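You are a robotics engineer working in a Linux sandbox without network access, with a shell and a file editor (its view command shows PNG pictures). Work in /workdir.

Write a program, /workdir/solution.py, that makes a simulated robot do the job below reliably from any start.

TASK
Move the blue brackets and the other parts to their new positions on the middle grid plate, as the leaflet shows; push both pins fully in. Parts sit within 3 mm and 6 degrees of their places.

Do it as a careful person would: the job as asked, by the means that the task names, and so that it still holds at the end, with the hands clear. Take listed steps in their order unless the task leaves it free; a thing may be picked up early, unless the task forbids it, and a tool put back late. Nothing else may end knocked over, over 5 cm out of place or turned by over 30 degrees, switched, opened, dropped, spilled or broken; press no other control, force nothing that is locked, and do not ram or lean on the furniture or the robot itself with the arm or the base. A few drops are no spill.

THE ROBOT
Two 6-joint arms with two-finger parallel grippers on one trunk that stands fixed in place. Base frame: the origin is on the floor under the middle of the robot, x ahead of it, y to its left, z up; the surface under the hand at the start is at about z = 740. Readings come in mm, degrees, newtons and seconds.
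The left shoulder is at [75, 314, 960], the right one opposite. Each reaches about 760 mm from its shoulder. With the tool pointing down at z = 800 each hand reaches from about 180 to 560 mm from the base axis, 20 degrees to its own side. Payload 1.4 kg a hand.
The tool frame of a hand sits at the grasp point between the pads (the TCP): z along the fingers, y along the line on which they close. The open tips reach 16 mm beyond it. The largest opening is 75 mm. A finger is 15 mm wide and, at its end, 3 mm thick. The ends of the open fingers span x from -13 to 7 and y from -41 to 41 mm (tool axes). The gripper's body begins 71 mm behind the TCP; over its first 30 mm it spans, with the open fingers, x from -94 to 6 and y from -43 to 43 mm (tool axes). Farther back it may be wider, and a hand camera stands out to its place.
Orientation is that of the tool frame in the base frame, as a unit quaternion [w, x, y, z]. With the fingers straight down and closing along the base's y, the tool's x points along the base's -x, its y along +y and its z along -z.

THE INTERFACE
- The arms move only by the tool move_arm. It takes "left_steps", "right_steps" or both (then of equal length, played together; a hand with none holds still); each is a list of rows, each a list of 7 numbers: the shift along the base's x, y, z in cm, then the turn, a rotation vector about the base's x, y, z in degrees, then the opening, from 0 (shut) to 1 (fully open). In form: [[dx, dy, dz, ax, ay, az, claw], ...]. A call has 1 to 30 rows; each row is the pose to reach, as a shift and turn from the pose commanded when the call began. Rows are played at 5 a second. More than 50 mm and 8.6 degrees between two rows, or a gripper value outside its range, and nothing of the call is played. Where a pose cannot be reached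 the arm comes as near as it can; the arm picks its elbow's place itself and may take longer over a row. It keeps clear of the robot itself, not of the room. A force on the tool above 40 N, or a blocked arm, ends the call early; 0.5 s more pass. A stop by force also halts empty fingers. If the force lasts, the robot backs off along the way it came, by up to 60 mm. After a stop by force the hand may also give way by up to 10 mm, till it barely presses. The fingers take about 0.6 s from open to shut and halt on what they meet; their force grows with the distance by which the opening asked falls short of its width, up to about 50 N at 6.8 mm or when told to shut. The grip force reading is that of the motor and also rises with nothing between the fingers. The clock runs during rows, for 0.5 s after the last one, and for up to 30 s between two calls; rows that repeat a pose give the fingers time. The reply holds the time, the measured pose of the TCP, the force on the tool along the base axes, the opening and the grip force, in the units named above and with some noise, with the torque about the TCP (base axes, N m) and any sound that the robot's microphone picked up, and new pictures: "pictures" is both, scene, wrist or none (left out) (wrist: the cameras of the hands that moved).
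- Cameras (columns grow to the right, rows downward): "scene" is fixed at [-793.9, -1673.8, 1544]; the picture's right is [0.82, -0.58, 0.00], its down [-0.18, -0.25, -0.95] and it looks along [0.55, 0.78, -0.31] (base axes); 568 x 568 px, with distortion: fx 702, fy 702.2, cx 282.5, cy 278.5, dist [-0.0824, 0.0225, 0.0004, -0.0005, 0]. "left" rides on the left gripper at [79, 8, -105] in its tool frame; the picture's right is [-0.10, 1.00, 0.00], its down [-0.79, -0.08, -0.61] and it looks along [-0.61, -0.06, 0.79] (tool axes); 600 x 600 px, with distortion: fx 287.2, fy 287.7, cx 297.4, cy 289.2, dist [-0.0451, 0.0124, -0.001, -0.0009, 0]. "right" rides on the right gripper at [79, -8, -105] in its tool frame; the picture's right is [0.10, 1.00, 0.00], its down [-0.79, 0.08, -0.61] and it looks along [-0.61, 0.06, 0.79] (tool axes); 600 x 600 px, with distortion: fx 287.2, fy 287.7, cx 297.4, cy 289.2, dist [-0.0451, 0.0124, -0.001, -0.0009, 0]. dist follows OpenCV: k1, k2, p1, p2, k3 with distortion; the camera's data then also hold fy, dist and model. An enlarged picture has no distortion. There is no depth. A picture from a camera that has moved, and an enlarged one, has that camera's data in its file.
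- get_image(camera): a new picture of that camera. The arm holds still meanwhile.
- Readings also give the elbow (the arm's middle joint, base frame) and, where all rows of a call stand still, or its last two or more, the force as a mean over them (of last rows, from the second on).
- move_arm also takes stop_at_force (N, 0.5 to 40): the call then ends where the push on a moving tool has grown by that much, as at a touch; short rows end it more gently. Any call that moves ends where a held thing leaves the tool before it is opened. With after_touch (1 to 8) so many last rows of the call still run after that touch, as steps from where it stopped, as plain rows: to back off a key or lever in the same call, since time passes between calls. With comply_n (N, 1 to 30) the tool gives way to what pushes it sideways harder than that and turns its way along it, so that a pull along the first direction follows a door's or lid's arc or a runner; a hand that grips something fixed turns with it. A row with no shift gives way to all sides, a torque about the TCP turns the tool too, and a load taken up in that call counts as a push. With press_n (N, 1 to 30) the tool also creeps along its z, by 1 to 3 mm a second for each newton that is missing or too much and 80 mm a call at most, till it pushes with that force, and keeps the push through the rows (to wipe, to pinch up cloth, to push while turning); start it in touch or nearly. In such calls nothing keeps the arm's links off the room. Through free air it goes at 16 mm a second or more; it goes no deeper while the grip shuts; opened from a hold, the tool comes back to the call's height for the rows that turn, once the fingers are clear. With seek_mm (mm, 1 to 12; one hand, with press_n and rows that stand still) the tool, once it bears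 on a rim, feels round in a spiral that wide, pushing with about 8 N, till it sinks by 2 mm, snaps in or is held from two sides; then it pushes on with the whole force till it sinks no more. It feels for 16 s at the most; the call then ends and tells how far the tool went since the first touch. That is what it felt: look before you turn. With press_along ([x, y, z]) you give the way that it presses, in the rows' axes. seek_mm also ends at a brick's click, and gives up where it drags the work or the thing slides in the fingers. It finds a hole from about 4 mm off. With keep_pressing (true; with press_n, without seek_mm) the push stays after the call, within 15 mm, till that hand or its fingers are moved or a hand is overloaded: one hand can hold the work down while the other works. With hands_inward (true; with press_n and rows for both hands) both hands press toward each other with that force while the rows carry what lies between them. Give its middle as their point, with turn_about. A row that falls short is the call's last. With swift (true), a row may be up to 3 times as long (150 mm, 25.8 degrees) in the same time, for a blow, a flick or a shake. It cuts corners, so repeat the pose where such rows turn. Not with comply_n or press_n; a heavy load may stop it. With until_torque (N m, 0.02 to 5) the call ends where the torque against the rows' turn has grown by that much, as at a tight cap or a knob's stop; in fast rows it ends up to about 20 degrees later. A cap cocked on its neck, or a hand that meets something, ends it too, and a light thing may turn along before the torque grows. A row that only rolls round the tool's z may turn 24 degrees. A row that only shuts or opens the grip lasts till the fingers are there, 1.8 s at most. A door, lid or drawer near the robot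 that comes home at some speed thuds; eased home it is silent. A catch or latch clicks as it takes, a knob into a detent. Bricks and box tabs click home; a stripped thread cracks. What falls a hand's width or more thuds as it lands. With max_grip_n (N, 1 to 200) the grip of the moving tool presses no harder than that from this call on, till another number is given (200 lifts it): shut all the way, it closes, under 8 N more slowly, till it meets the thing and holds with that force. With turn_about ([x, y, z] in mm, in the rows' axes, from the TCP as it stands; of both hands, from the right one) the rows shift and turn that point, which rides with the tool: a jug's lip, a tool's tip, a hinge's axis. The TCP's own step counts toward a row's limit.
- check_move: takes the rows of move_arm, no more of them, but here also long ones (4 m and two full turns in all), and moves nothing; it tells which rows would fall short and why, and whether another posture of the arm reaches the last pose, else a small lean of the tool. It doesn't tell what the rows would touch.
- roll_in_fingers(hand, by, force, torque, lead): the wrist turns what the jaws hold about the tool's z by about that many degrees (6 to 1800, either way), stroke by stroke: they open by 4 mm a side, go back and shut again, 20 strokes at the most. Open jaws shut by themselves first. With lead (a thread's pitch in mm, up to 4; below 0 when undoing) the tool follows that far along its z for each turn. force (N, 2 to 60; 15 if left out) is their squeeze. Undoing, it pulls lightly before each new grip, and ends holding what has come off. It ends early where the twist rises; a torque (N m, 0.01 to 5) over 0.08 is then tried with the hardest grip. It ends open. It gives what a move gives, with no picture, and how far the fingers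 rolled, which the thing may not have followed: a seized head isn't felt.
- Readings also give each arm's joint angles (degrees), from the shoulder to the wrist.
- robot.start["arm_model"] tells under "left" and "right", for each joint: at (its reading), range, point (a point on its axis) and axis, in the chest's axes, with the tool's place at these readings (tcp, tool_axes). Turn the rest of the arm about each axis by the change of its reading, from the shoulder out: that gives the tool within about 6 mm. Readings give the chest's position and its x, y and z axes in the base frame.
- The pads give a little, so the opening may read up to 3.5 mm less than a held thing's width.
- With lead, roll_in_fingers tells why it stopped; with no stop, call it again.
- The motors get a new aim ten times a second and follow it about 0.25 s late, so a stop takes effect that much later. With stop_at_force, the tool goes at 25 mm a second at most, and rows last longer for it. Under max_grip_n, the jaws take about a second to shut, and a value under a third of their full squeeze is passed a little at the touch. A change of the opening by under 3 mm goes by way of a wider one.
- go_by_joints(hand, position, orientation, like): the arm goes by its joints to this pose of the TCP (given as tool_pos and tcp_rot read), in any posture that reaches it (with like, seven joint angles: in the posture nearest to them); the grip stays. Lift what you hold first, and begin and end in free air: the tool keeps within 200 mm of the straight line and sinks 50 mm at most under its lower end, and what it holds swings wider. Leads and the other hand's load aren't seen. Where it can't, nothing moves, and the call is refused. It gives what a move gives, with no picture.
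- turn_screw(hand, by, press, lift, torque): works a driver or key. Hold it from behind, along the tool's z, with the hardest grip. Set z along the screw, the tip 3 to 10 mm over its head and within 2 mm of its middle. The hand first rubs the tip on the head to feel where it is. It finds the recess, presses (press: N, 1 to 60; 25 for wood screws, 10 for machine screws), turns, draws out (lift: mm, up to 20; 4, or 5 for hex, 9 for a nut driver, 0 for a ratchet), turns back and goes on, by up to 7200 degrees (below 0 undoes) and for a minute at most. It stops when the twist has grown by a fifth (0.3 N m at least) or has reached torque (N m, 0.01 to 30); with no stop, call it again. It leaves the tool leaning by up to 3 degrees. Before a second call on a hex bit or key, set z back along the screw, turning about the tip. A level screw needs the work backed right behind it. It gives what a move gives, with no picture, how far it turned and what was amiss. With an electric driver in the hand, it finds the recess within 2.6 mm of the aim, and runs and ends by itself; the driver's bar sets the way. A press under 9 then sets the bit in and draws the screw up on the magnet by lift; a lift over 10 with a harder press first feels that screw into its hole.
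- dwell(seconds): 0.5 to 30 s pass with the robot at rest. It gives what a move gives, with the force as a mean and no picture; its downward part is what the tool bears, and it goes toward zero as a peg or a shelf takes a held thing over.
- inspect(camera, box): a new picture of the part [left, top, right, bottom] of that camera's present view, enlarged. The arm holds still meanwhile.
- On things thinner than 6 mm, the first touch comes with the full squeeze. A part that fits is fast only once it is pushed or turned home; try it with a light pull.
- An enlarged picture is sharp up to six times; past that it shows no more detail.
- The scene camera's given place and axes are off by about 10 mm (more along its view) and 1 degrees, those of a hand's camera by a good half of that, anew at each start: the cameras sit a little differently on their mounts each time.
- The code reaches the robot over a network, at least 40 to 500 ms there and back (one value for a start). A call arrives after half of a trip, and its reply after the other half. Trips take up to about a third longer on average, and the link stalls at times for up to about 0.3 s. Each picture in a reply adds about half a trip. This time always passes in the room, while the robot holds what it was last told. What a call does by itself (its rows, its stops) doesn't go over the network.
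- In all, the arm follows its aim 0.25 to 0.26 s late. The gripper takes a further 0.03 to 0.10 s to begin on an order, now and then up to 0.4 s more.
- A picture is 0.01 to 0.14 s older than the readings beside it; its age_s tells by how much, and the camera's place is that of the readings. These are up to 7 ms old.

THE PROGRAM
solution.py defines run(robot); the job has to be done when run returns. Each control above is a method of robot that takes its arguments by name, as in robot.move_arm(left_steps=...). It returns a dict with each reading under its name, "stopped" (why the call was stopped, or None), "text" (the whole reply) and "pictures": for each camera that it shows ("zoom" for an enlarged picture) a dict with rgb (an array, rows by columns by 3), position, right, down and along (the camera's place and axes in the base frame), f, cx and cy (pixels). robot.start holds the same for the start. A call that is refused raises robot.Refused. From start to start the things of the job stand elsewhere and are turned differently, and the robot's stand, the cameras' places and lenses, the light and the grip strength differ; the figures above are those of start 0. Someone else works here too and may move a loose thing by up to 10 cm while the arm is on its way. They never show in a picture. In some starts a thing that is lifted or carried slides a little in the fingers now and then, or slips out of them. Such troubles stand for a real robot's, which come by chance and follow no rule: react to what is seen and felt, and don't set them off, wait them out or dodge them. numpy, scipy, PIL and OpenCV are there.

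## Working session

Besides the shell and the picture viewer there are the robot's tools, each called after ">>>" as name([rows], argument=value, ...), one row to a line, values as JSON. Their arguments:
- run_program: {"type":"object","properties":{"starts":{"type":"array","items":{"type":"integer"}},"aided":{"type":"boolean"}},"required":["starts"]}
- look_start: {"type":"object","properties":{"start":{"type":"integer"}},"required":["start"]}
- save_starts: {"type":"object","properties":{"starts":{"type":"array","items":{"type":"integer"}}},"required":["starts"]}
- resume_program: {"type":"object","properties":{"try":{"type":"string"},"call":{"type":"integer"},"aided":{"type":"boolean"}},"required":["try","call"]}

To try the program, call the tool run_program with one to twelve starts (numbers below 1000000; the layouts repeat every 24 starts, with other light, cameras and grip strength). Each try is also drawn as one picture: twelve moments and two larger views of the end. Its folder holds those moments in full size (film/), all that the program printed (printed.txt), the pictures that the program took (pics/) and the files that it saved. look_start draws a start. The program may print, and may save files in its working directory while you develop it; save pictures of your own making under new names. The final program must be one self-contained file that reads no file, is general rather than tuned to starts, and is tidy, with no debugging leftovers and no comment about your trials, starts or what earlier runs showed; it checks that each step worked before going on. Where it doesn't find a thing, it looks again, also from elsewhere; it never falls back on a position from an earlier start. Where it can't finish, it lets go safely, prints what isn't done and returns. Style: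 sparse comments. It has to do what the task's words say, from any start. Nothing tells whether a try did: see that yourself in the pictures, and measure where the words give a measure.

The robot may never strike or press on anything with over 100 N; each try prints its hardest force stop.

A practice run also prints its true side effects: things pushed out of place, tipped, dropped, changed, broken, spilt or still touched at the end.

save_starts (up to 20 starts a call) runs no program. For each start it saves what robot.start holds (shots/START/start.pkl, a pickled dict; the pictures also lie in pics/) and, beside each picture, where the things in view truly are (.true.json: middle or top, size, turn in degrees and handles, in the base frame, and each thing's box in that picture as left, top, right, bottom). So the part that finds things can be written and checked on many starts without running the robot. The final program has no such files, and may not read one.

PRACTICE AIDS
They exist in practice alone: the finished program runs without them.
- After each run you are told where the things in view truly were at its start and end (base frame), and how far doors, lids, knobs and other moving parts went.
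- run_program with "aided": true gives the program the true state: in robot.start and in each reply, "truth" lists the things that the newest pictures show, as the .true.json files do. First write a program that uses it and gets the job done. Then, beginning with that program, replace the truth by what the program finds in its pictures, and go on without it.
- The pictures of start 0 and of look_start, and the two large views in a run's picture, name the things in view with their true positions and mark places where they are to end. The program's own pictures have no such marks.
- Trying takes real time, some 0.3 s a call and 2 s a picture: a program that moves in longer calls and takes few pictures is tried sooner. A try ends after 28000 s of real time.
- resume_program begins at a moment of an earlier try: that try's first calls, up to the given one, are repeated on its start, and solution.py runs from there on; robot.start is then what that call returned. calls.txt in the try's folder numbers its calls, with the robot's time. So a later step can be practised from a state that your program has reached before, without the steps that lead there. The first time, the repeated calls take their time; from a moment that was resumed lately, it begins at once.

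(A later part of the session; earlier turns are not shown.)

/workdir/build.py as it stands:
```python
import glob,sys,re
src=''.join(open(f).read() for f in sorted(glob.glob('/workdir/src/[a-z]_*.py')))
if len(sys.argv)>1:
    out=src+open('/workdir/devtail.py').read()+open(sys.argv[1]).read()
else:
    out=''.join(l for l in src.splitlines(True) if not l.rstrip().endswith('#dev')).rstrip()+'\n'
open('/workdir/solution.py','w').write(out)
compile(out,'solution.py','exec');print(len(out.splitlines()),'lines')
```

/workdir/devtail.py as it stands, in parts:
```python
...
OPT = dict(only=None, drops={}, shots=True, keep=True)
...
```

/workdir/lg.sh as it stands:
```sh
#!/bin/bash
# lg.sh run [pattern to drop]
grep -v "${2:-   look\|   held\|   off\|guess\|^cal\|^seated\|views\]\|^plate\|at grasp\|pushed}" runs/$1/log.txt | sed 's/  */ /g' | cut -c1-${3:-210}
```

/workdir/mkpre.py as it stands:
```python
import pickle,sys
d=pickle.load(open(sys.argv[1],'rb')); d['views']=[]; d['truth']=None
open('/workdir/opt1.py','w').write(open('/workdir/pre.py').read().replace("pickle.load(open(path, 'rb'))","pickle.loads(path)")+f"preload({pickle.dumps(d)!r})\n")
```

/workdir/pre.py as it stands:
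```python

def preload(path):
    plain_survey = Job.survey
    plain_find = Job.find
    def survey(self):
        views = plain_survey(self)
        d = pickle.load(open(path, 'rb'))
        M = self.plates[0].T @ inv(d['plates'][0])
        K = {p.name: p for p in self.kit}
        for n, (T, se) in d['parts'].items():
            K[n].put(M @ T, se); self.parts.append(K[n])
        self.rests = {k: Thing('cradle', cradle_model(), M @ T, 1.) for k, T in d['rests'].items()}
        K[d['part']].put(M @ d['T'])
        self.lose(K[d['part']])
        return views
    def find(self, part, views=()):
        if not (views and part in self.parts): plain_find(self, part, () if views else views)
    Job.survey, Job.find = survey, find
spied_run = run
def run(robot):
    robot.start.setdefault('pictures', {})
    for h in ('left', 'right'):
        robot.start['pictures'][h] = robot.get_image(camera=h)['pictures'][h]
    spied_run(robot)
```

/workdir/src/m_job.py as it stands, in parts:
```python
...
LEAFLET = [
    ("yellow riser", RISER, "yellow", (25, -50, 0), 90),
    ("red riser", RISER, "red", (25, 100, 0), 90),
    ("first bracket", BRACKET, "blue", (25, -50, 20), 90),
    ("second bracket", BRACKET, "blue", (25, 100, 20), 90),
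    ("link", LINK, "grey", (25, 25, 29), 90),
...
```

>>> resume_program(try="026_start72", call=323, aided=true)

```text
start 72: the program ran to its end; ended at 1345 s after 78 calls; force stops 0; side effects: none; picture: runs/028_start72/film.png
truly, at the start (base frame, mm): fork bracket middle [485.0, 270.0, 774.0], turned -90.0 degrees; fork bracket middle [510.0, -165.0, 774.0], turned 0.0 degrees; fork bracket middle [610.0, 345.0, 774.0], turned 0.0 degrees; riser middle [635.0, -240.0, 765.0], turned -90.0 degrees; riser middle [610.0, 245.0, 765.0], turned 0.0 degrees; rest pillar middle [485.0, -265.0, 768.0], turned -90.0 degrees; rest pillar middle [535.0, -265.0, 768.0], turned -90.0 degrees; test strip middle [663.0, 437.0, 755.0], turned 19.0 degrees; drilled link middle [492.0, -387.0, 753.0], turned -26.0 degrees; clevis pin middle [490.0, 468.0, 764.0], turned -102.0 degrees; clevis pin middle [480.0, 421.0, 764.0], turned -102.0 degrees; pin cradle middle [486.0, 444.0, 751.0], turned -102.0 degrees
truly, at the end (base frame, mm): fork bracket middle [546.0, 140.0, 794.0], turned -90.0 degrees; fork bracket middle [546.0, -10.0, 794.0], turned 90.0 degrees; fork bracket middle [470.0, -85.0, 774.0], turned 0.0 degrees; riser middle [545.0, 140.0, 765.0], turned 90.0 degrees; riser middle [545.0, -10.0, 765.0], turned -90.0 degrees; rest pillar middle [445.0, 115.0, 768.0], turned -39.0 degrees; rest pillar middle [445.0, 15.0, 768.0], turned 29.0 degrees; test strip middle [445.0, 65.0, 781.0], turned -90.0 degrees; drilled link middle [545.0, 65.0, 802.0], turned 90.0 degrees; clevis pin middle [542.0, 140.0, 801.0], turned -90.0 degrees; clevis pin middle [542.0, -10.0, 801.0], turned -91.0 degrees; pin cradle middle [486.0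, 444.0, 751.0], turned -102.0 degrees
All parts are in place and both pins are home.
```

```bash
cd /workdir; ./lg.sh 028_start72 "   look\|   off\|guess\|^cal\|^seated\|views\]\|^plate\|at grasp\|pushed\|review\|flat" 150 | grep -v "held.*shot [2-9][0-9]\|held strip" | head -14; python3 mkpre.py runs/026_start89/k037_study.pkl; python3 build.py opt1.py; sed -n 335,336p runs/026_start89/calls.txt
```

```text
 [kept 0 study]
second pillar -> second pillar right c0.3 w0 at[ 0. -0. 8.5] from [ 540.4 -102. 750.2] z[ 0. 0.5 -0.9] tilt0 to lay down call 12
 there 45 1.0 [-0. -1.3 0.1 0.1 0.2 0.4] [shot 2]
 shut [ 0.8 -0.2 0.1 0.2 -0.3 0.4] [3.1 0.2 2.9] 24.7 for 0
 held second pillar 53 0.92 [ 0.4 0.3 1.3 1.5 -13.7 3.9] w 24.7 F [ 0.5 0.5 -2.5] [shot 3]
 held second pillar 56 0.88 [-0.3 -0.1 0.3 0.8 -2.1 -0.2] w 24.7 F [ 2.8 1. -1.5] [shot 4]
 laying down
 [kept 1 study]
second pillar -> second pillar right c3.1 w20 at[-2.6 -0. 1.5] from [ 347. -201.4 750.3] z[-0.5 -0.1 -0.9] tilt-4 to MEET left w20 at [-0. 0. 10.6] ca
 there 77 0.83 [-2.7 -0.4 -1. 0.1 -0.9 -0.4] [shot 6]
 shut [-1.8 -0.7 -1. -0. 0.3 0.1] [ 2.5 0.9 -0.4] 18.5 for 20
 held second pillar 68 0.96 [ 0.9 0.2 1.5 0.1 1.4 -0.1] w 18.5 F [-0.1 -0.1 -1.7] [shot 7]
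 now c3.1 w20 at[-2.6 -0. 1.5] from [ 345.7 -201.5 767.1] z[-0.5 -0.1 -0.9] tilt-4 to MEET left w20 at [-0. 0. 10.6]
 held second pillar 70 0.93 [-0.5 0. 0.3 -0.1 -1.4 0.1] w 18.5 F [ 1.9 0.7 -0.5] [shot 8]
2020 lines
335 1003.0 s move_arm
336 1003.6 s inspect
```

>>> resume_program(try="026_start89", call=334, aided=true)

```text
start 89: the program ran to its end; ended at 1256 s after 105 calls; force stops 0; side effects: none; picture: runs/029_start89/film.png
truly, at the start (base frame, mm): fork bracket middle [485.0, 270.0, 774.0], turned -90.0 degrees; fork bracket middle [510.0, -165.0, 774.0], turned 0.0 degrees; fork bracket middle [610.0, 345.0, 774.0], turned 0.0 degrees; riser middle [635.0, -240.0, 765.0], turned -90.0 degrees; riser middle [610.0, 245.0, 765.0], turned 0.0 degrees; rest pillar middle [485.0, -265.0, 768.0], turned -90.0 degrees; rest pillar middle [535.0, -265.0, 768.0], turned -90.0 degrees; test strip middle [592.0, 480.0, 755.0], turned -26.0 degrees; drilled link middle [483.0, -365.0, 753.0], turned 7.0 degrees; clevis pin middle [380.0, 397.0, 764.0], turned -106.0 degrees; clevis pin middle [367.0, 351.0, 764.0], turned -106.0 degrees; pin cradle middle [375.0, 374.0, 751.0], turned -106.0 degrees; strip rest middle [592.0, 480.0, 746.0], turned -26.0 degrees
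truly, at the end (base frame, mm): fork bracket middle [546.0, 140.0, 794.0], turned -90.0 degrees; fork bracket middle [545.0, -10.0, 794.0], turned 90.0 degrees; fork bracket middle [470.0, -85.0, 774.0], turned 0.0 degrees; riser middle [545.0, 140.0, 765.0], turned -90.0 degrees; riser middle [545.0, -10.0, 765.0], turned -90.0 degrees; rest pillar middle [445.0, 115.0, 768.0], turned -45.0 degrees; rest pillar middle [445.0, 15.0, 768.0], turned -60.0 degrees; test strip middle [445.0, 65.0, 781.0], turned -90.0 degrees; drilled link middle [545.0, 65.0, 802.0], turned 90.0 degrees; clevis pin middle [542.0, -10.0, 801.0], turned -90.0 degrees; clevis pin middle [543.0, 140.0, 801.0], turned -90.0 degrees; pin cradle middle [388.0, 373.0, 751.0], turned -91.0 degrees; strip rest middle [592.0, 480.0, 746.0], turned -26.0 degrees
All parts are in place and both pins are home.
```

```bash
cd /workdir; cp -r src src_v7; cat > opt.py <<'E'

spied_run = run
def run(robot):
    rng = np.random.default_rng(int(abs(robot.start['left_tool_pos'][0]) * 10 + abs(robot.start['right_tool_pos'][1]) * 1000) + 5)
    names = [row[0] for row in LEAFLET]
    OPT.update(drops={names[k]: 1 for k in rng.choice(len(names), 5, replace=False)}, late=0.15)
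    spied_run(robot)
E
python3 build.py opt.py
```

```text
2002 lines
```

>>> run_program(starts=[27,28,30,31,33,34,36,37,40,42,45,46], aided=true)

```text
start 27: the program ran to its end; ended at 1162 s after 402 calls; force stops 0; side effects: none; picture: runs/030_start27/film.png
truly, at the start (base frame, mm): fork bracket middle [485.0, 270.0, 774.0], turned -90.0 degrees; fork bracket middle [510.0, -165.0, 774.0], turned 0.0 degrees; fork bracket middle [610.0, 345.0, 774.0], turned 0.0 degrees; riser middle [635.0, -240.0, 765.0], turned -90.0 degrees; riser middle [610.0, 245.0, 765.0], turned 0.0 degrees; rest pillar middle [485.0, -265.0, 768.0], turned -90.0 degrees; rest pillar middle [535.0, -265.0, 768.0], turned -90.0 degrees; test strip middle [572.0, 494.0, 755.0], turned 4.0 degrees; drilled link middle [467.0, -405.0, 753.0], turned -11.0 degrees; clevis pin middle [445.0, 495.0, 764.0], turned -77.0 degrees; clevis pin middle [455.0, 448.0, 764.0], turned -77.0 degrees; pin cradle middle [451.0, 472.0, 751.0], turned -77.0 degrees; strip rest middle [572.0, 494.0, 746.0], turned 4.0 degrees
truly, at the end (base frame, mm): fork bracket middle [546.0, 140.0, 794.0], turned -90.0 degrees; fork bracket middle [546.0, -10.0, 794.0], turned -90.0 degrees; fork bracket middle [470.0, -85.0, 774.0], turned 0.0 degrees; riser middle [545.0, 140.0, 765.0], turned -90.0 degrees; riser middle [545.0, -10.0, 765.0], turned -90.0 degrees; rest pillar middle [445.0, 115.0, 768.0], turned 21.0 degrees; rest pillar middle [445.0, 15.0, 768.0], turned 127.0 degrees; test strip middle [445.0, 64.0, 781.0], turned -90.0 degrees; drilled link middle [545.0, 65.0, 802.0], turned 90.0 degrees; clevis pin middle [542.0, -10.0, 801.0], turned -90.0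 degrees; clevis pin middle [542.0, 140.0, 801.0], turned -91.0 degrees; pin cradle middle [454.0, 473.0, 751.0], turned -77.0 degrees; strip rest middle [572.0, 494.0, 746.0], turned 4.0 degrees
Looking again, since the yellow riser slipped out of the fingers.
Looking again, since the third bracket slipped out of the fingers.
Looking again, since the third bracket slipped out of the fingers.
Looking again, since the link slipped out of the fingers.
Looking again, since the second pillar slipped out of the fingers.
Looking again, since the first pillar slipped out of the fingers.
All parts are in place and both pins are home.

start 28: the program ran to its end; ended at 1198 s after 418 calls; force stops 0; side effects: none; picture: runs/030_start28/film.png
truly, at the start (base frame, mm): fork bracket middle [485.0, 270.0, 774.0], turned -90.0 degrees; fork bracket middle [510.0, -165.0, 774.0], turned 0.0 degrees; fork bracket middle [610.0, 345.0, 774.0], turned 0.0 degrees; riser middle [635.0, -240.0, 765.0], turned -90.0 degrees; riser middle [610.0, 245.0, 765.0], turned 0.0 degrees; rest pillar middle [485.0, -265.0, 768.0], turned -90.0 degrees; rest pillar middle [535.0, -265.0, 768.0], turned -90.0 degrees; test strip middle [513.0, 480.0, 755.0], turned -18.0 degrees; drilled link middle [476.0, -362.0, 753.0], turned 1.0 degrees; clevis pin middle [355.0, 475.0, 764.0], turned -65.0 degrees; clevis pin middle [375.0, 432.0, 764.0], turned -65.0 degrees; pin cradle middle [366.0, 454.0, 751.0], turned -65.0 degrees; strip rest middle [513.0, 480.0, 746.0], turned -18.0 degrees
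truly, at the end (base frame, mm): fork bracket middle [545.0, -10.0, 794.0], turned -90.0 degrees; fork bracket middle [470.0, -85.0, 774.0], turned 0.0 degrees; fork bracket middle [546.0, 140.0, 794.0], turned -90.0 degrees; riser middle [545.0, 140.0, 765.0], turned -90.0 degrees; riser middle [545.0, -10.0, 765.0], turned -90.0 degrees; rest pillar middle [445.0, 115.0, 768.0], turned -54.0 degrees; rest pillar middle [445.0, 15.0, 768.0], turned -45.0 degrees; test strip middle [446.0, 64.0, 781.0], turned -90.0 degrees; drilled link middle [546.0, 65.0, 802.0], turned 90.0 degrees; clevis pin middle [543.0, 140.0, 801.0], turned -90.0 degrees; clevis pin middle [541.0, -10.0, 801.0], turned -90.0 degrees; pin cradle middle [423.0, 491.0, 751.0], turned -94.0 degrees; strip rest middle [513.0, 480.0, 746.0], turned -18.0 degrees
Looking again, since the red riser slipped out of the fingers.
Looking again, since the first bracket slipped out of the fingers.
Looking again, since the second pin slipped out of the fingers.
Looking again, since the fingers didn't get hold of the second pin.
Looking again, since the third bracket slipped out of the fingers.
Looking again, since the first pillar slipped out of the fingers.
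All parts are in place and both pins are home.

start 30: the program ran to its end; ended at 855 s after 296 calls; force stops 0; side effects: none; picture: runs/030_start30/film.png
truly, at the start (base frame, mm): fork bracket middle [485.0, 270.0, 774.0], turned -90.0 degrees; fork bracket middle [510.0, -165.0, 774.0], turned 0.0 degrees; fork bracket middle [610.0, 345.0, 774.0], turned 0.0 degrees; riser middle [635.0, -240.0, 765.0], turned -90.0 degrees; riser middle [610.0, 245.0, 765.0], turned 0.0 degrees; rest pillar middle [485.0, -265.0, 768.0], turned -90.0 degrees; rest pillar middle [535.0, -265.0, 768.0], turned -90.0 degrees; test strip middle [615.0, 448.0, 755.0], turned -26.0 degrees; drilled link middle [476.0, -379.0, 753.0], turned 4.0 degrees; clevis pin middle [427.0, 407.0, 764.0], turned -100.0 degrees; clevis pin middle [419.0, 360.0, 764.0], turned -100.0 degrees; pin cradle middle [424.0, 383.0, 751.0], turned -100.0 degrees; strip rest middle [615.0, 448.0, 746.0], turned -26.0 degrees
truly, at the end (base frame, mm): fork bracket middle [546.0, 140.0, 794.0], turned -90.0 degrees; fork bracket middle [546.0, -10.0, 794.0], turned 90.0 degrees; fork bracket middle [470.0, -85.0, 774.0], turned 0.0 degrees; riser middle [545.0, 140.0, 765.0], turned 90.0 degrees; riser middle [545.0, -10.0, 765.0], turned -90.0 degrees; rest pillar middle [445.0, 115.0, 768.0], turned -139.0 degrees; rest pillar middle [445.0, 15.0, 768.0], turned -13.0 degrees; test strip middle [446.0, 65.0, 781.0], turned -90.0 degrees; drilled link middle [546.0, 65.0, 802.0], turned 90.0 degrees; clevis pin middle [543.0, 140.0, 801.0], turned -90.0 degrees; clevis pin middle [543.0, -10.0, 801.0], turned -90.0 degrees; pin cradle middle [424.0, 381.0, 751.0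], turned -100.0 degrees
Looking again, since the red riser slipped out of the fingers.
Looking again, since the first pillar slipped out of the fingers.
Looking again, since the second pillar slipped out of the fingers.
All parts are in place and both pins are home.

start 31: the program ran to its end; ended at 1909 s after 545 calls; force stops 0; side effects: none; picture: runs/030_start31/film.png
truly, at the start (base frame, mm): fork bracket middle [485.0, 270.0, 774.0], turned -90.0 degrees; fork bracket middle [510.0, -165.0, 774.0], turned 0.0 degrees; fork bracket middle [610.0, 345.0, 774.0], turned 0.0 degrees; riser middle [635.0, -240.0, 765.0], turned -90.0 degrees; riser middle [610.0, 245.0, 765.0], turned 0.0 degrees; rest pillar middle [485.0, -265.0, 768.0], turned -90.0 degrees; rest pillar middle [535.0, -265.0, 768.0], turned -90.0 degrees; test strip middle [646.0, 465.0, 755.0], turned -8.0 degrees; drilled link middle [462.0, -402.0, 753.0], turned -8.0 degrees; clevis pin middle [464.0, 498.0, 764.0], turned -103.0 degrees; clevis pin middle [453.0, 451.0, 764.0], turned -103.0 degrees; pin cradle middle [460.0, 474.0, 751.0], turned -103.0 degrees
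truly, at the end (base frame, mm): fork bracket middle [545.0, 140.0, 794.0], turned -90.0 degrees; fork bracket middle [546.0, -10.0, 794.0], turned 90.0 degrees; fork bracket middle [610.0, 345.0, 774.0], turned 0.0 degrees; riser middle [545.0, 140.0, 765.0], turned 90.0 degrees; riser middle [545.0, -10.0, 765.0], turned -90.0 degrees; rest pillar middle [485.0, -265.0, 768.0], turned -90.0 degrees; rest pillar middle [535.0, -265.0, 768.0], turned -90.0 degrees; test strip middle [646.0, 465.0, 755.0], turned -8.0 degrees; drilled link middle [545.0, 65.0, 802.0], turned 90.0 degrees; clevis pin middle [566.0, 198.0, 747.0], turned -153.0 degrees; clevis pin middle [542.0, -10.0, 801.0], turned -91.0 degrees; pin cradle middle [462.0, 473.0, 751.0], turned -97.0 degrees
Looking again, since the yellow riser slipped out of the fingers.
Looking again, since the red riser won't go into its seat.
Looking again, since the link slipped out of the fingers.
Looking again, since the second pin slipped out of the fingers.
Looking again, since something is in the way of the fingers.
Looking again, since something is in the way of the fingers.
Looking again, since something is in the way of the fingers.
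Looking again, since something is in the way of the fingers.
Looking again, since something is in the way of the fingers.
Looking again, since something is in the way of the fingers.
Looking again, since something is in the way of the fingers.
Looking again, since something is in the way of the fingers.
Looking again, since something is in the way of the fingers.
Looking again, since something is in the way of the fingers.
Looking again, since something is in the way of the fingers.
Looking again, since something is in the way of the fingers.
Looking again, since something is in the way of the fingers.
Looking again, since something is in the way of the fingers.
Looking again, since something is in the way of the fingers.
Looking again, since something is in the way of the fingers.
Looking again, since something is in the way of the fingers.
Looking again, since something is in the way of the fingers.
Looking again, since something is in the way of the fingers.
Looking again, since something is in the way of the fingers.
Looking again, since something is in the way of the fingers.
Looking again, since something is in the way of the fingers.
Looking again, since something is in the way of the fingers.
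Not done: second pin, third bracket, first pillar, second pillar, strip.

start 33: the program ran to its end; ended at 2538 s after 701 calls; force stops 4, the hardest at 50 N; side effects: none; picture: runs/030_start33/film.png
truly, at the start (base frame, mm): fork bracket middle [485.0, 270.0, 774.0], turned -90.0 degrees; fork bracket middle [510.0, -165.0, 774.0], turned 0.0 degrees; fork bracket middle [610.0, 345.0, 774.0], turned 0.0 degrees; riser middle [635.0, -240.0, 765.0], turned -90.0 degrees; riser middle [610.0, 245.0, 765.0], turned 0.0 degrees; rest pillar middle [485.0, -265.0, 768.0], turned -90.0 degrees; rest pillar middle [535.0, -265.0, 768.0], turned -90.0 degrees; test strip middle [506.0, 466.0, 755.0], turned 18.0 degrees; drilled link middle [591.0, -376.0, 753.0], turned 21.0 degrees; clevis pin middle [344.0, 432.0, 764.0], turned -60.0 degrees; clevis pin middle [368.0, 391.0, 764.0], turned -60.0 degrees; pin cradle middle [357.0, 412.0, 751.0], turned -60.0 degrees
truly, at the end (base frame, mm): fork bracket middle [546.0, 140.0, 794.0], turned -90.0 degrees; fork bracket middle [546.0, -10.0, 794.0], turned 90.0 degrees; fork bracket middle [470.0, -85.0, 774.0], turned 0.0 degrees; riser middle [545.0, 140.0, 765.0], turned -90.0 degrees; riser middle [545.0, -10.0, 765.0], turned -90.0 degrees; rest pillar middle [374.0, -32.0, 750.0], turned 132.0 degrees; rest pillar middle [445.0, 115.0, 768.0], turned -61.0 degrees; test strip middle [506.0, 466.0, 755.0], turned 18.0 degrees; drilled link middle [545.0, 65.0, 802.0], turned 90.0 degrees; clevis pin middle [542.0, 140.0, 801.0], turned -90.0 degrees; clevis pin middle [542.0, -10.0, 801.0], turned -90.0 degrees; pin cradle middle [362.0, 412.0, 751.0], turned -60.0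 degrees; strip rest middle [506.0, 466.0, 746.0], turned 18.0 degrees
Looking again, since the red riser slipped out of the fingers.
Looking again, since the fingers didn't get hold of the red riser.
Looking again, since the red riser slipped out of the fingers.
Looking again, since the second pin slipped out of the fingers.
Looking again, since the first pillar slipped out of the fingers.
Looking again, since the first pillar slipped out of the fingers.
Looking again, since something is in the way of the fingers.
Looking again, since something is in the way of the fingers.
Looking again, since something is in the way of the fingers.
Looking again, since something is in the way of the fingers.
Looking again, since something is in the way of the fingers.
Looking again, since something is in the way of the fingers.
Looking again, since something is in the way of the fingers.
Looking again, since something is in the way of the fingers.
Looking again, since something is in the way of the fingers.
Looking again, since something is in the way of the fingers.
Looking again, since something is in the way of the fingers.
Looking again, since something is in the way of the fingers.
Looking again, since something is in the way of the fingers.
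Looking again, since something is in the way of the fingers.
Looking again, since something is in the way of the fingers.
Looking again, since something is in the way of the fingers.
Looking again, since something is in the way of the fingers.
Looking again, since something is in the way of the fingers.
Looking again, since something is in the way of the fingers.
Looking again, since something is in the way of the fingers.
Looking again, since something is in the way of the fingers.
Looking again, since something is in the way of the fingers.
Not done: second pillar, strip.

start 34: the program ran to its end; ended at 887 s after 332 calls; force stops 0; side effects: none; picture: runs/030_start34/film.png
truly, at the start (base frame, mm): fork bracket middle [485.0, 270.0, 774.0], turned -90.0 degrees; fork bracket middle [510.0, -165.0, 774.0], turned 0.0 degrees; fork bracket middle [610.0, 345.0, 774.0], turned 0.0 degrees; riser middle [635.0, -240.0, 765.0], turned -90.0 degrees; riser middle [610.0, 245.0, 765.0], turned 0.0 degrees; rest pillar middle [485.0, -265.0, 768.0], turned -90.0 degrees; rest pillar middle [535.0, -265.0, 768.0], turned -90.0 degrees; test strip middle [608.0, 460.0, 755.0], turned -12.0 degrees; drilled link middle [461.0, -379.0, 753.0], turned -26.0 degrees; clevis pin middle [410.0, 448.0, 764.0], turned -91.0 degrees; clevis pin middle [409.0, 400.0, 764.0], turned -91.0 degrees; pin cradle middle [411.0, 424.0, 751.0], turned -91.0 degrees; strip rest middle [608.0, 460.0, 746.0], turned -12.0 degrees
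truly, at the end (base frame, mm): fork bracket middle [546.0, 140.0, 794.0], turned 90.0 degrees; fork bracket middle [470.0, -85.0, 774.0], turned 0.0 degrees; fork bracket middle [546.0, -10.0, 794.0], turned -90.0 degrees; riser middle [545.0, 140.0, 765.0], turned -90.0 degrees; riser middle [545.0, -10.0, 765.0], turned -90.0 degrees; rest pillar middle [445.0, 115.0, 768.0], turned -45.0 degrees; rest pillar middle [445.0, 15.0, 768.0], turned -60.0 degrees; test strip middle [445.0, 64.0, 781.0], turned -90.0 degrees; drilled link middle [545.0, 65.0, 802.0], turned 90.0 degrees; clevis pin middle [543.0, 140.0, 801.0], turned -90.0 degrees; clevis pin middle [542.0, -10.0, 801.0], turned -90.0 degrees; pin cradle middle [412.0, 422.0, 751.0], turned -91.0 degrees; strip rest middle [608.0, 460.0, 746.0], turned -12.0 degrees
Looking again, since the first bracket slipped out of the fingers.
Looking again, since the link slipped out of the fingers.
Looking again, since the second pin slipped out of the fingers.
Looking again, since the first pin slipped out of the fingers.
All parts are in place and both pins are home.

start 36: the program ran to its end; ended at 1134 s after 404 calls; force stops 0; side effects: none; picture: runs/030_start36/film.png
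truly, at the start (base frame, mm): fork bracket middle [485.0, 270.0, 774.0], turned -90.0 degrees; fork bracket middle [510.0, -165.0, 774.0], turned 0.0 degrees; fork bracket middle [610.0, 345.0, 774.0], turned 0.0 degrees; riser middle [635.0, -240.0, 765.0], turned -90.0 degrees; riser middle [610.0, 245.0, 765.0], turned 0.0 degrees; rest pillar middle [485.0, -265.0, 768.0], turned -90.0 degrees; rest pillar middle [535.0, -265.0, 768.0], turned -90.0 degrees; test strip middle [612.0, 460.0, 755.0], turned -33.0 degrees; drilled link middle [489.0, -381.0, 753.0], turned 29.0 degrees; clevis pin middle [429.0, 443.0, 764.0], turned -95.0 degrees; clevis pin middle [425.0, 395.0, 764.0], turned -95.0 degrees; pin cradle middle [429.0, 419.0, 751.0], turned -95.0 degrees
truly, at the end (base frame, mm): fork bracket middle [546.0, -10.0, 794.0], turned -90.0 degrees; fork bracket middle [470.0, -85.0, 774.0], turned 0.0 degrees; fork bracket middle [546.0, 140.0, 794.0], turned -90.0 degrees; riser middle [545.0, 140.0, 765.0], turned -90.0 degrees; riser middle [545.0, -10.0, 765.0], turned -90.0 degrees; rest pillar middle [445.0, 115.0, 768.0], turned -45.0 degrees; rest pillar middle [445.0, 15.0, 768.0], turned -45.0 degrees; test strip middle [445.0, 65.0, 781.0], turned -90.0 degrees; drilled link middle [546.0, 64.0, 802.0], turned -90.0 degrees; clevis pin middle [543.0, 140.0, 801.0], turned 90.0 degrees; clevis pin middle [542.0, -10.0, 801.0], turned -91.0 degrees; pin cradle middle [432.0, 416.0, 751.0], turned -99.0 degrees; strip rest middle [612.0, 459.0, 746.0], turned -33.0 degrees
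Looking again, since the red riser slipped out of the fingers.
Looking again, since the link slipped out of the fingers.
Looking again, since the first pin slipped out of the fingers.
Looking again, since the first pin doesn't seem to sit in its place.
Looking again, since the second pin slipped out of the fingers.
Looking again, since the third bracket slipped out of the fingers.
Looking again, since the strip slipped out of the fingers.
All parts are in place and both pins are home.

start 37: the program ran to its end; ended at 925 s after 308 calls; force stops 1, the hardest at 40 N; side effects: none; picture: runs/030_start37/film.png
truly, at the start (base frame, mm): fork bracket middle [485.0, 270.0, 774.0], turned -90.0 degrees; fork bracket middle [510.0, -165.0, 774.0], turned 0.0 degrees; fork bracket middle [610.0, 345.0, 774.0], turned 0.0 degrees; riser middle [635.0, -240.0, 765.0], turned -90.0 degrees; riser middle [610.0, 245.0, 765.0], turned 0.0 degrees; rest pillar middle [485.0, -265.0, 768.0], turned -90.0 degrees; rest pillar middle [535.0, -265.0, 768.0], turned -90.0 degrees; test strip middle [607.0, 446.0, 755.0], turned 25.0 degrees; drilled link middle [573.0, -357.0, 753.0], turned 11.0 degrees; clevis pin middle [388.0, 352.0, 764.0], turned -96.0 degrees; clevis pin middle [384.0, 304.0, 764.0], turned -96.0 degrees; pin cradle middle [387.0, 328.0, 751.0], turned -96.0 degrees
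truly, at the end (base frame, mm): fork bracket middle [546.0, 140.0, 794.0], turned -90.0 degrees; fork bracket middle [546.0, -10.0, 794.0], turned 90.0 degrees; fork bracket middle [470.0, -85.0, 774.0], turned 0.0 degrees; riser middle [545.0, 140.0, 765.0], turned -90.0 degrees; riser middle [545.0, -10.0, 765.0], turned -90.0 degrees; rest pillar middle [445.0, 115.0, 768.0], turned -44.0 degrees; rest pillar middle [445.0, 15.0, 768.0], turned -46.0 degrees; test strip middle [445.0, 65.0, 781.0], turned -90.0 degrees; drilled link middle [545.0, 65.0, 802.0], turned 90.0 degrees; clevis pin middle [542.0, -10.0, 801.0], turned -91.0 degrees; clevis pin middle [543.0, 140.0, 801.0], turned -90.0 degrees; pin cradle middle [390.0, 326.0, 751.0], turned -95.0 degrees; strip rest middle [607.0, 446.0, 746.0], turned 25.0 degrees
Looking again, since the link slipped out of the fingers.
Looking again, since the first pin slipped out of the fingers.
Looking again, since the first pillar slipped out of the fingers.
Looking again, since the second pillar slipped out of the fingers.
All parts are in place and both pins are home.

start 40: the program ran to its end; ended at 932 s after 352 calls; force stops 0; side effects: none; picture: runs/030_start40/film.png
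truly, at the start (base frame, mm): fork bracket middle [485.0, 270.0, 774.0], turned -90.0 degrees; fork bracket middle [510.0, -165.0, 774.0], turned 0.0 degrees; fork bracket middle [610.0, 345.0, 774.0], turned 0.0 degrees; riser middle [635.0, -240.0, 765.0], turned -90.0 degrees; riser middle [610.0, 245.0, 765.0], turned 0.0 degrees; rest pillar middle [485.0, -265.0, 768.0], turned -90.0 degrees; rest pillar middle [535.0, -265.0, 768.0], turned -90.0 degrees; test strip middle [637.0, 423.0, 755.0], turned -6.0 degrees; drilled link middle [507.0, -363.0, 753.0], turned -24.0 degrees; clevis pin middle [432.0, 493.0, 764.0], turned -64.0 degrees; clevis pin middle [453.0, 450.0, 764.0], turned -64.0 degrees; pin cradle middle [444.0, 472.0, 751.0], turned -64.0 degrees
truly, at the end (base frame, mm): fork bracket middle [546.0, 140.0, 794.0], turned -90.0 degrees; fork bracket middle [545.0, -10.0, 794.0], turned 90.0 degrees; fork bracket middle [470.0, -85.0, 774.0], turned 0.0 degrees; riser middle [545.0, 140.0, 765.0], turned -90.0 degrees; riser middle [545.0, -10.0, 765.0], turned -90.0 degrees; rest pillar middle [445.0, 115.0, 768.0], turned -45.0 degrees; rest pillar middle [445.0, 15.0, 768.0], turned -167.0 degrees; test strip middle [445.0, 65.0, 781.0], turned -90.0 degrees; drilled link middle [545.0, 65.0, 802.0], turned 90.0 degrees; clevis pin middle [542.0, -10.0, 801.0], turned -90.0 degrees; clevis pin middle [543.0, 140.0, 801.0], turned -91.0 degrees; pin cradle middle [445.0, 472.0, 751.0], turned -63.0 degrees; strip rest middle [637.0, 422.0, 746.0], turned -6.0 degrees
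Looking again, since the first bracket slipped out of the fingers.
Looking again, since the second pin slipped out of the fingers.
Looking again, since the second pillar slipped out of the fingers.
Looking again, since the strip slipped out of the fingers.
All parts are in place and both pins are home.

start 42: the program ran to its end; ended at 1339 s after 438 calls; force stops 0; side effects: none; picture: runs/030_start42/film.png
truly, at the start (base frame, mm): fork bracket middle [485.0, 270.0, 774.0], turned -90.0 degrees; fork bracket middle [510.0, -165.0, 774.0], turned 0.0 degrees; fork bracket middle [610.0, 345.0, 774.0], turned 0.0 degrees; riser middle [635.0, -240.0, 765.0], turned -90.0 degrees; riser middle [610.0, 245.0, 765.0], turned 0.0 degrees; rest pillar middle [485.0, -265.0, 768.0], turned -90.0 degrees; rest pillar middle [535.0, -265.0, 768.0], turned -90.0 degrees; test strip middle [645.0, 491.0, 755.0], turned -22.0 degrees; drilled link middle [529.0, -400.0, 753.0], turned 1.0 degrees; clevis pin middle [390.0, 477.0, 764.0], turned -114.0 degrees; clevis pin middle [370.0, 433.0, 764.0], turned -114.0 degrees; pin cradle middle [381.0, 454.0, 751.0], turned -114.0 degrees
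truly, at the end (base frame, mm): fork bracket middle [546.0, 140.0, 794.0], turned -90.0 degrees; fork bracket middle [546.0, -10.0, 794.0], turned 90.0 degrees; fork bracket middle [472.0, -84.0, 779.0], turned -148.0 degrees; riser middle [545.0, 140.0, 765.0], turned -90.0 degrees; riser middle [545.0, -10.0, 765.0], turned -90.0 degrees; rest pillar middle [445.0, 115.0, 768.0], turned -45.0 degrees; test strip middle [645.0, 491.0, 755.0], turned -22.0 degrees; drilled link middle [545.0, 65.0, 802.0], turned -90.0 degrees; clevis pin middle [542.0, -10.0, 801.0], turned -90.0 degrees; clevis pin middle [543.0, 140.0, 801.0], turned -90.0 degrees; pin cradle middle [385.0, 452.0, 751.0], turned -113.0 degrees
Looking again, since the second bracket slipped out of the fingers.
Looking again, since the link slipped out of the fingers.
Looking again, since the first pin slipped out of the fingers.
Looking again, since the first bracket slipped out of the fingers.
Looking again, since the second pillar slipped out of the fingers.
Looking again, since the second pillar slipped out of the fingers.
Leaving out one view, since the right hand can't reach there.
Leaving out one view, since the left hand can't reach there.
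Stopped: the second pillar is nowhere to be seen.
Not done: second pillar, strip.

start 45: the program ran to its end; ended at 1034 s after 324 calls; force stops 0; side effects: none; picture: runs/030_start45/film.png
truly, at the start (base frame, mm): fork bracket middle [485.0, 270.0, 774.0], turned -90.0 degrees; fork bracket middle [510.0, -165.0, 774.0], turned 0.0 degrees; fork bracket middle [610.0, 345.0, 774.0], turned 0.0 degrees; riser middle [635.0, -240.0, 765.0], turned -90.0 degrees; riser middle [610.0, 245.0, 765.0], turned 0.0 degrees; rest pillar middle [485.0, -265.0, 768.0], turned -90.0 degrees; rest pillar middle [535.0, -265.0, 768.0], turned -90.0 degrees; test strip middle [566.0, 505.0, 755.0], turned -13.0 degrees; drilled link middle [439.0, -390.0, 753.0], turned 37.0 degrees; clevis pin middle [413.0, 493.0, 764.0], turned -117.0 degrees; clevis pin middle [391.0, 450.0, 764.0], turned -117.0 degrees; pin cradle middle [403.0, 471.0, 751.0], turned -117.0 degrees; strip rest middle [566.0, 505.0, 746.0], turned -13.0 degrees
truly, at the end (base frame, mm): fork bracket middle [546.0, 140.0, 794.0], turned -90.0 degrees; fork bracket middle [546.0, -10.0, 794.0], turned 90.0 degrees; fork bracket middle [470.0, -85.0, 774.0], turned 0.0 degrees; riser middle [545.0, 140.0, 765.0], turned -90.0 degrees; riser middle [545.0, -10.0, 765.0], turned -90.0 degrees; rest pillar middle [445.0, 115.0, 768.0], turned -54.0 degrees; rest pillar middle [445.0, 15.0, 768.0], turned 107.0 degrees; test strip middle [445.0, 65.0, 781.0], turned -90.0 degrees; drilled link middle [545.0, 65.0, 802.0], turned -90.0 degrees; clevis pin middle [543.0, 140.0, 801.0], turned -90.0 degrees; clevis pin middle [543.0, -10.0, 801.0], turned -90.0 degrees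; pin cradle middle [404.0, 471.0, 751.0], turned -118.0 degrees; strip rest middle [566.0, 505.0, 746.0], turned -13.0 degrees
Looking again, since the link slipped out of the fingers.
Looking again, since the first pillar slipped out of the fingers.
Looking again, since the second pillar slipped out of the fingers.
Looking again, since the strip slipped out of the fingers.
All parts are in place and both pins are home.

start 46: the program ran to its end; ended at 1577 s after 499 calls; force stops 0; side effects: none; picture: runs/030_start46/film.png
truly, at the start (base frame, mm): fork bracket middle [485.0, 270.0, 774.0], turned -90.0 degrees; fork bracket middle [510.0, -165.0, 774.0], turned 0.0 degrees; fork bracket middle [610.0, 345.0, 774.0], turned 0.0 degrees; riser middle [635.0, -240.0, 765.0], turned -90.0 degrees; riser middle [610.0, 245.0, 765.0], turned 0.0 degrees; rest pillar middle [485.0, -265.0, 768.0], turned -90.0 degrees; rest pillar middle [535.0, -265.0, 768.0], turned -90.0 degrees; test strip middle [585.0, 444.0, 755.0], turned 21.0 degrees; drilled link middle [528.0, -363.0, 753.0], turned 22.0 degrees; clevis pin middle [417.0, 501.0, 764.0], turned -69.0 degrees; clevis pin middle [435.0, 456.0, 764.0], turned -69.0 degrees; pin cradle middle [427.0, 479.0, 751.0], turned -69.0 degrees; strip rest middle [585.0, 444.0, 746.0], turned 21.0 degrees
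truly, at the end (base frame, mm): fork bracket middle [545.0, 140.0, 794.0], turned -90.0 degrees; fork bracket middle [545.0, -10.0, 794.0], turned 90.0 degrees; fork bracket middle [610.0, 345.0, 774.0], turned 0.0 degrees; riser middle [545.0, 140.0, 765.0], turned -90.0 degrees; riser middle [545.0, -10.0, 765.0], turned -90.0 degrees; rest pillar middle [485.0, -265.0, 768.0], turned -90.0 degrees; rest pillar middle [535.0, -265.0, 768.0], turned -90.0 degrees; test strip middle [585.0, 444.0, 755.0], turned 21.0 degrees; drilled link middle [545.0, 66.0, 802.0], turned 90.0 degrees; clevis pin middle [406.0, 516.0, 752.0], turned -77.0 degrees; clevis pin middle [414.0, 506.0, 747.0], turned -170.0 degrees; pin cradle middle [454.0, 498.0, 751.0], turned -69.0 degrees; strip rest middle [585.0, 444.0, 746.0], turned 21.0 degrees
Looking again, since the link slipped out of the fingers.
Looking again, since the fingers didn't get hold of the first pin.
Looking again, since the fingers didn't get hold of the first pin.
Looking again, since the fingers didn't get hold of the first pin.
Looking again, since the fingers didn't get hold of the first pin.
Looking again, since the fingers didn't get hold of the first pin.
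Looking again, since the fingers didn't get hold of the first pin.
Looking again, since the fingers didn't get hold of the first pin.
Looking again, since the fingers didn't get hold of the first pin.
Looking again, since the fingers didn't get hold of the first pin.
Looking again, since the fingers didn't get hold of the first pin.
Looking again, since something is in the way of the fingers.
Looking again, since the fingers didn't get hold of the first pin.
Looking again, since the fingers didn't get hold of the second pin.
Looking again, since the fingers didn't get hold of the second pin.
Leaving out one view, since the right hand can't reach there.
Leaving out one view, since the left hand can't reach there.
Leaving out one view, since the left hand can't reach there.
Stopped: the second pin is nowhere to be seen.
Not done: first pin, second pin, third bracket, first pillar, second pillar, strip.
```

```bash
cd /workdir; ./lg.sh 030_start46 "   look\|   held\|   off\|guess\|^cal\|^seated\|views\]\|^plate\|pushed\|flat" 150 | awk '/first pin ->/{n++} n>=1' | head -28; echo == 28;  ./lg.sh 030_start28 "   look\|   held\|   off\|guess\|^cal\|^seated\|views\]\|^plate\|pushed\|flat" 150 | awk '/first pin ->/{n++} n>=1' | head -24
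```

```text
first pin -> first pin left c0.4 w16 at[-12.5 0. 3.2] from [425.6 454.1 761. ] z[ 0.6 0.3 -0.7] tilt3 to [532.3 -9.1 802. ] call 148
 there 88 0.92 [-0.4 -0.1 -0.3 0.3 -0.9 -0. ] [shot 55]
 at grasp [-0.3 -0.5 0.3 -0.1 0.3 0.2] [-1.1 -1.4 1.9]
 shut [ 0. 0.3 0.2 0.1 0. -0.1] [ 0.3 -1.5 1.4] 0.1 for 16
TROUBLE the fingers didn't get hold of the first pin 153
 [kept 23 study]
first pin -> first pin left c0.4 w16 at[-12.5 0. 3.2] from [429.5 452.1 762.4] z[ 0.5 0.6 -0.7] tilt-2 to [532.3 -9.1 802. ] call 161
 there 90 0.99 [-0.6 -0.2 -0.5 0.5 -0.5 0.3] [shot 57]
 at grasp [ 0.9 -0.4 0.1 0. -0.3 0.1] [-0.2 0.6 0.9]
 shut [ 0.8 -0.4 0.1 0. -0.3 0.1] [ 0.6 -0.5 0.8] 0.1 for 16
TROUBLE the fingers didn't get hold of the first pin 167
 [kept 24 study]
sightings first pin []
sightings first pin [(0.3, array([471.9, 225.2, 767.9])), (0.51, array([387.1, 462.1, 767.1])), (0.52, array([391.2, 450.2, 769.4])), (0.6, array([562
 [kept 26 study]
 [kept 27 study]
first pin -> first pin left c1.7 w16 at[-12.5 0. 3.8] from [389.9 461. 751.6] z[ 0.4 0.7 -0.6] tilt-1 to [532.3 -9.1 802. ] call 191
 there 69 0.99 [ 0.9 0.9 -0.6 0.7 -0.4 -0.2] [shot 59]
 at grasp [ 0.3 -0.9 -0.3 0.1 -0.4 0.1] [-0.7 0.3 1.7]
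 shut [ 1.2 -0.1 0.1 0.1 -0.5 0.2] [-0.6 -0.2 1.2] 0.0 for 16
TROUBLE the fingers didn't get hold of the first pin 197
 [kept 28 study]
first pin -> first pin left c0.4 w16 at[-12.5 0. 3.2] from [398.6 465.2 751.6] z[ 0.3 0.5 -0.8] tilt-3 to [532.3 -9.1 802. ] call 205
 there 73 0.95 [-0.2 1. -0.5 0.4 -0.2 -0.3] [shot 61]
 at grasp [-0.3 -0.1 -0. 0.1 0.2 0.1] [-0.7 0.1 1.2]
 shut [ 0.2 0.4 -0.2 0.3 0.1 0.1] [-0.7 1.1 1. ] 0.0 for 16
TROUBLE the fingers didn't get hold of the first pin 211
 [kept 29 study]
== 28
first pin -> first pin left c0.4 w16 at[-12.5 0. 3.2] from [360.2 416. 761.2] z[ 0.6 0.3 -0.7] tilt-0 to [530.7 -20.4 802. ] call 229
 there 90 0.94 [-0.6 0.1 -0.5 0.1 -0.6 -0. ] [shot 80]
 at grasp [-0.2 0.5 -0.2 0.3 0.1 -0.1] [-0.2 0.9 -1.5]
 shut [ 0.1 0.6 0. 0.3 0. -0.1] [-0.9 0.6 0.5] 14.6 for 16
 confirm first pin 92 1.0 [ 0.9 0.2 -0.3 -0. 0. -0.1]
 [kept 29 confirm] [shot 90]
second pin -> second pin left c0.1 w16 at[-12.5 0. 1. ] from [339. 459.7 762. ] z[ 0.3 0.1 -1. ] tilt-2 to [517.1 129.5 802. ] call 255
 there 94 0.98 [ 0.5 -0. -0.9 0.2 -0.4 -0.3] [shot 91]
 at grasp [-0.6 0.3 0.9 0.2 -0.1 -0.4] [-0.7 0.3 8.2]
 shut [-0.6 2.6 0.6 0.8 0.1 -0.1] [-1.1 -0.4 4.8] 14.9 for 16
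 !! call 260 TEST DROP at [329.3, 470.5, 787.7] w 0.3
TROUBLE the second pin slipped out of the fingers 260
sightings second pin []
sightings second pin [(0.06, array([324.3, 450.8, 767.2])), (0.06, array([328.5, 444.3, 768. ])), (0.3, array([419.4, 169.5, 767.9])), (0.38, array([5
 [kept 31 study]
second pin -> second pin left c2.9 w8 at[22. 0. -3.] from [327.1 449.5 754.5] z[ 0.2 0.2 -0.9] tilt2 to MEET right w16 at [-12.5 3.4 -0. ] call 270
 there 101 0.87 [-0.3 -0.4 -0.7 0.3 -0.2 -0.1] [shot 93]
 at grasp [-0.2 0.6 2.4 -0.2 -0. 0.2] [-6.1 -3.9 28.3]
 shut [-0.4 0.8 -1.9 -0. -0.1 0.3] [-0.5 -1.3 5.4] 0.0 for 8
TROUBLE the fingers didn't get hold of the second pin 277
 [kept 32 study]
second pin -> second pin left c0.4 w16 at[-12.5 0. 3.2] from [329.4 463.2 749.7] z[ 0.2 0.2 -0.9] tilt1 to [529.1 129.6 802. ] call 285
 there 85 0.96 [ 0.5 -0.1 -1.4 0.5 -0.6 -0. ] [shot 95]
 at grasp [ 0.1 -0.3 -0.5 -0.2 -0.2 -0. ] [-0.5 0.4 1.2]
```

```bash
cd /workdir; for r in 31 33; do echo == $r; ./lg.sh 030_start$r "   look\|   held\|   off\|guess\|^cal\|^seated\|views\]\|^plate\|pushed\|flat\|kept\|confirm" 150 | grep -B2 "in the way" | grep -v "^--\|TROUBLE" | sed 's/second pin -> second pin\|first pillar -> second pillar//' | sed -n '1,8p;21,24p'; done
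```

```text
== 31
second pin -> first pin left c2.0 w0 at[11. -0. -0.] from [566.3 186.9 748.4] z[ 0. 0. -1.] tilt0 to lay down call 235
 there 39 0.97 [ 0.6 -0.5 0. -0. -0.3 -0.1] [shot 85]
second pin -> first pin left c2.1 w0 at[11. -0. 0.] from [566.3 186.9 748.2] z[ 0. 0. -1.] tilt0 to lay down call 245
 there 39 1.0 [ 0.4 -0.5 0.2 -0. -0.3 -0.2] [shot 87]
second pin -> first pin left c2.0 w0 at[11. -0. 0.] from [566.3 186.8 748.3] z[ 0. 0. -1.] tilt0 to lay down call 255
 there 37 0.97 [ 0.5 -0.3 0. -0. -0.2 -0.7] [shot 89]
second pin -> first pin left c2.1 w0 at[11. -0. 0.] from [566.3 186.9 748.3] z[ 0. 0. -1.] tilt0 to lay down call 265
 there 40 0.98 [ 0.4 -0.7 0.4 -0. -0.3 -0.1] [shot 91]
 left c2.1 w0 at[11. -0. 0.] from [566.4 186.9 748.4] z[-0. 0. -1.] tilt-0 to lay down call 372
 there 39 0.95 [ 0.3 -0.6 0.1 -0. -0.2 -0.3] [shot 121]
 left c2.1 w0 at[11. -0. -0.] from [566.5 186.9 748.4] z[-0. 0. -1.] tilt-0 to lay down call 398
 there 38 0.95 [ 0.2 -0.4 -0.1 -0. -0.2 -0.5] [shot 129]
== 33
first pillar -> first pillar left c4.9 w20 at[-2. 0.8 17. ] from [377.5 -43.3 750.4] z[-0.4 -0.6 -0.7] tilt0 to [444.9 114. 760. ] call 338
 there 79 0.94 [-0.4 -0.6 -0.4 -0.4 0.4 0.1] [shot 110]
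first pillar -> first pillar left c4.9 w20 at[ 2. -0.8 17. ] from [377.4 -43.2 750.4] z[-0.4 -0.5 -0.7] tilt-7 to [444.9 114. 760. ] call 351
 there 79 0.95 [-0.5 -0.8 -0.4 -0.6 0.5 -0.1] [shot 112]
first pillar -> first pillar left c4.9 w20 at[-2. 0.8 17. ] from [377.4 -43.2 750.5] z[-0.4 -0.5 -0.7] tilt-8 to [444.9 114. 760. ] call 364
 there 79 0.94 [-0.6 -0.6 -0.4 -0.7 0.7 -0.2] [shot 114]
first pillar -> first pillar left c4.9 w20 at[ 2. -0.8 17. ] from [377.5 -43.3 750.4] z[-0.4 -0.6 -0.7] tilt-1 to [444.9 114. 760. ] call 377
 there 79 0.96 [-0.6 -0.6 -0.3 -0.5 0.6 -0.1] [shot 116]
 left c2.9 w20 at[ 2.1 0. 17.1] from [377.6 -43.2 750.5] z[-0.5 -0.5 -0.7] tilt-4 to [451.2 14.2 760. ] call 517
 there 80 0.99 [-0.7 -0.4 -0.4 -0.3 0.4 -0.6] [shot 155]
 left c2.9 w20 at[ 2.1 0. 17.1] from [377.5 -43.3 750.3] z[-0.5 -0.5 -0.7] tilt-3 to [451.2 14.2 760. ] call 530
 there 80 0.99 [-0.6 -0.3 -0.2 -0.5 0.6 -0.2] [shot 157]
```

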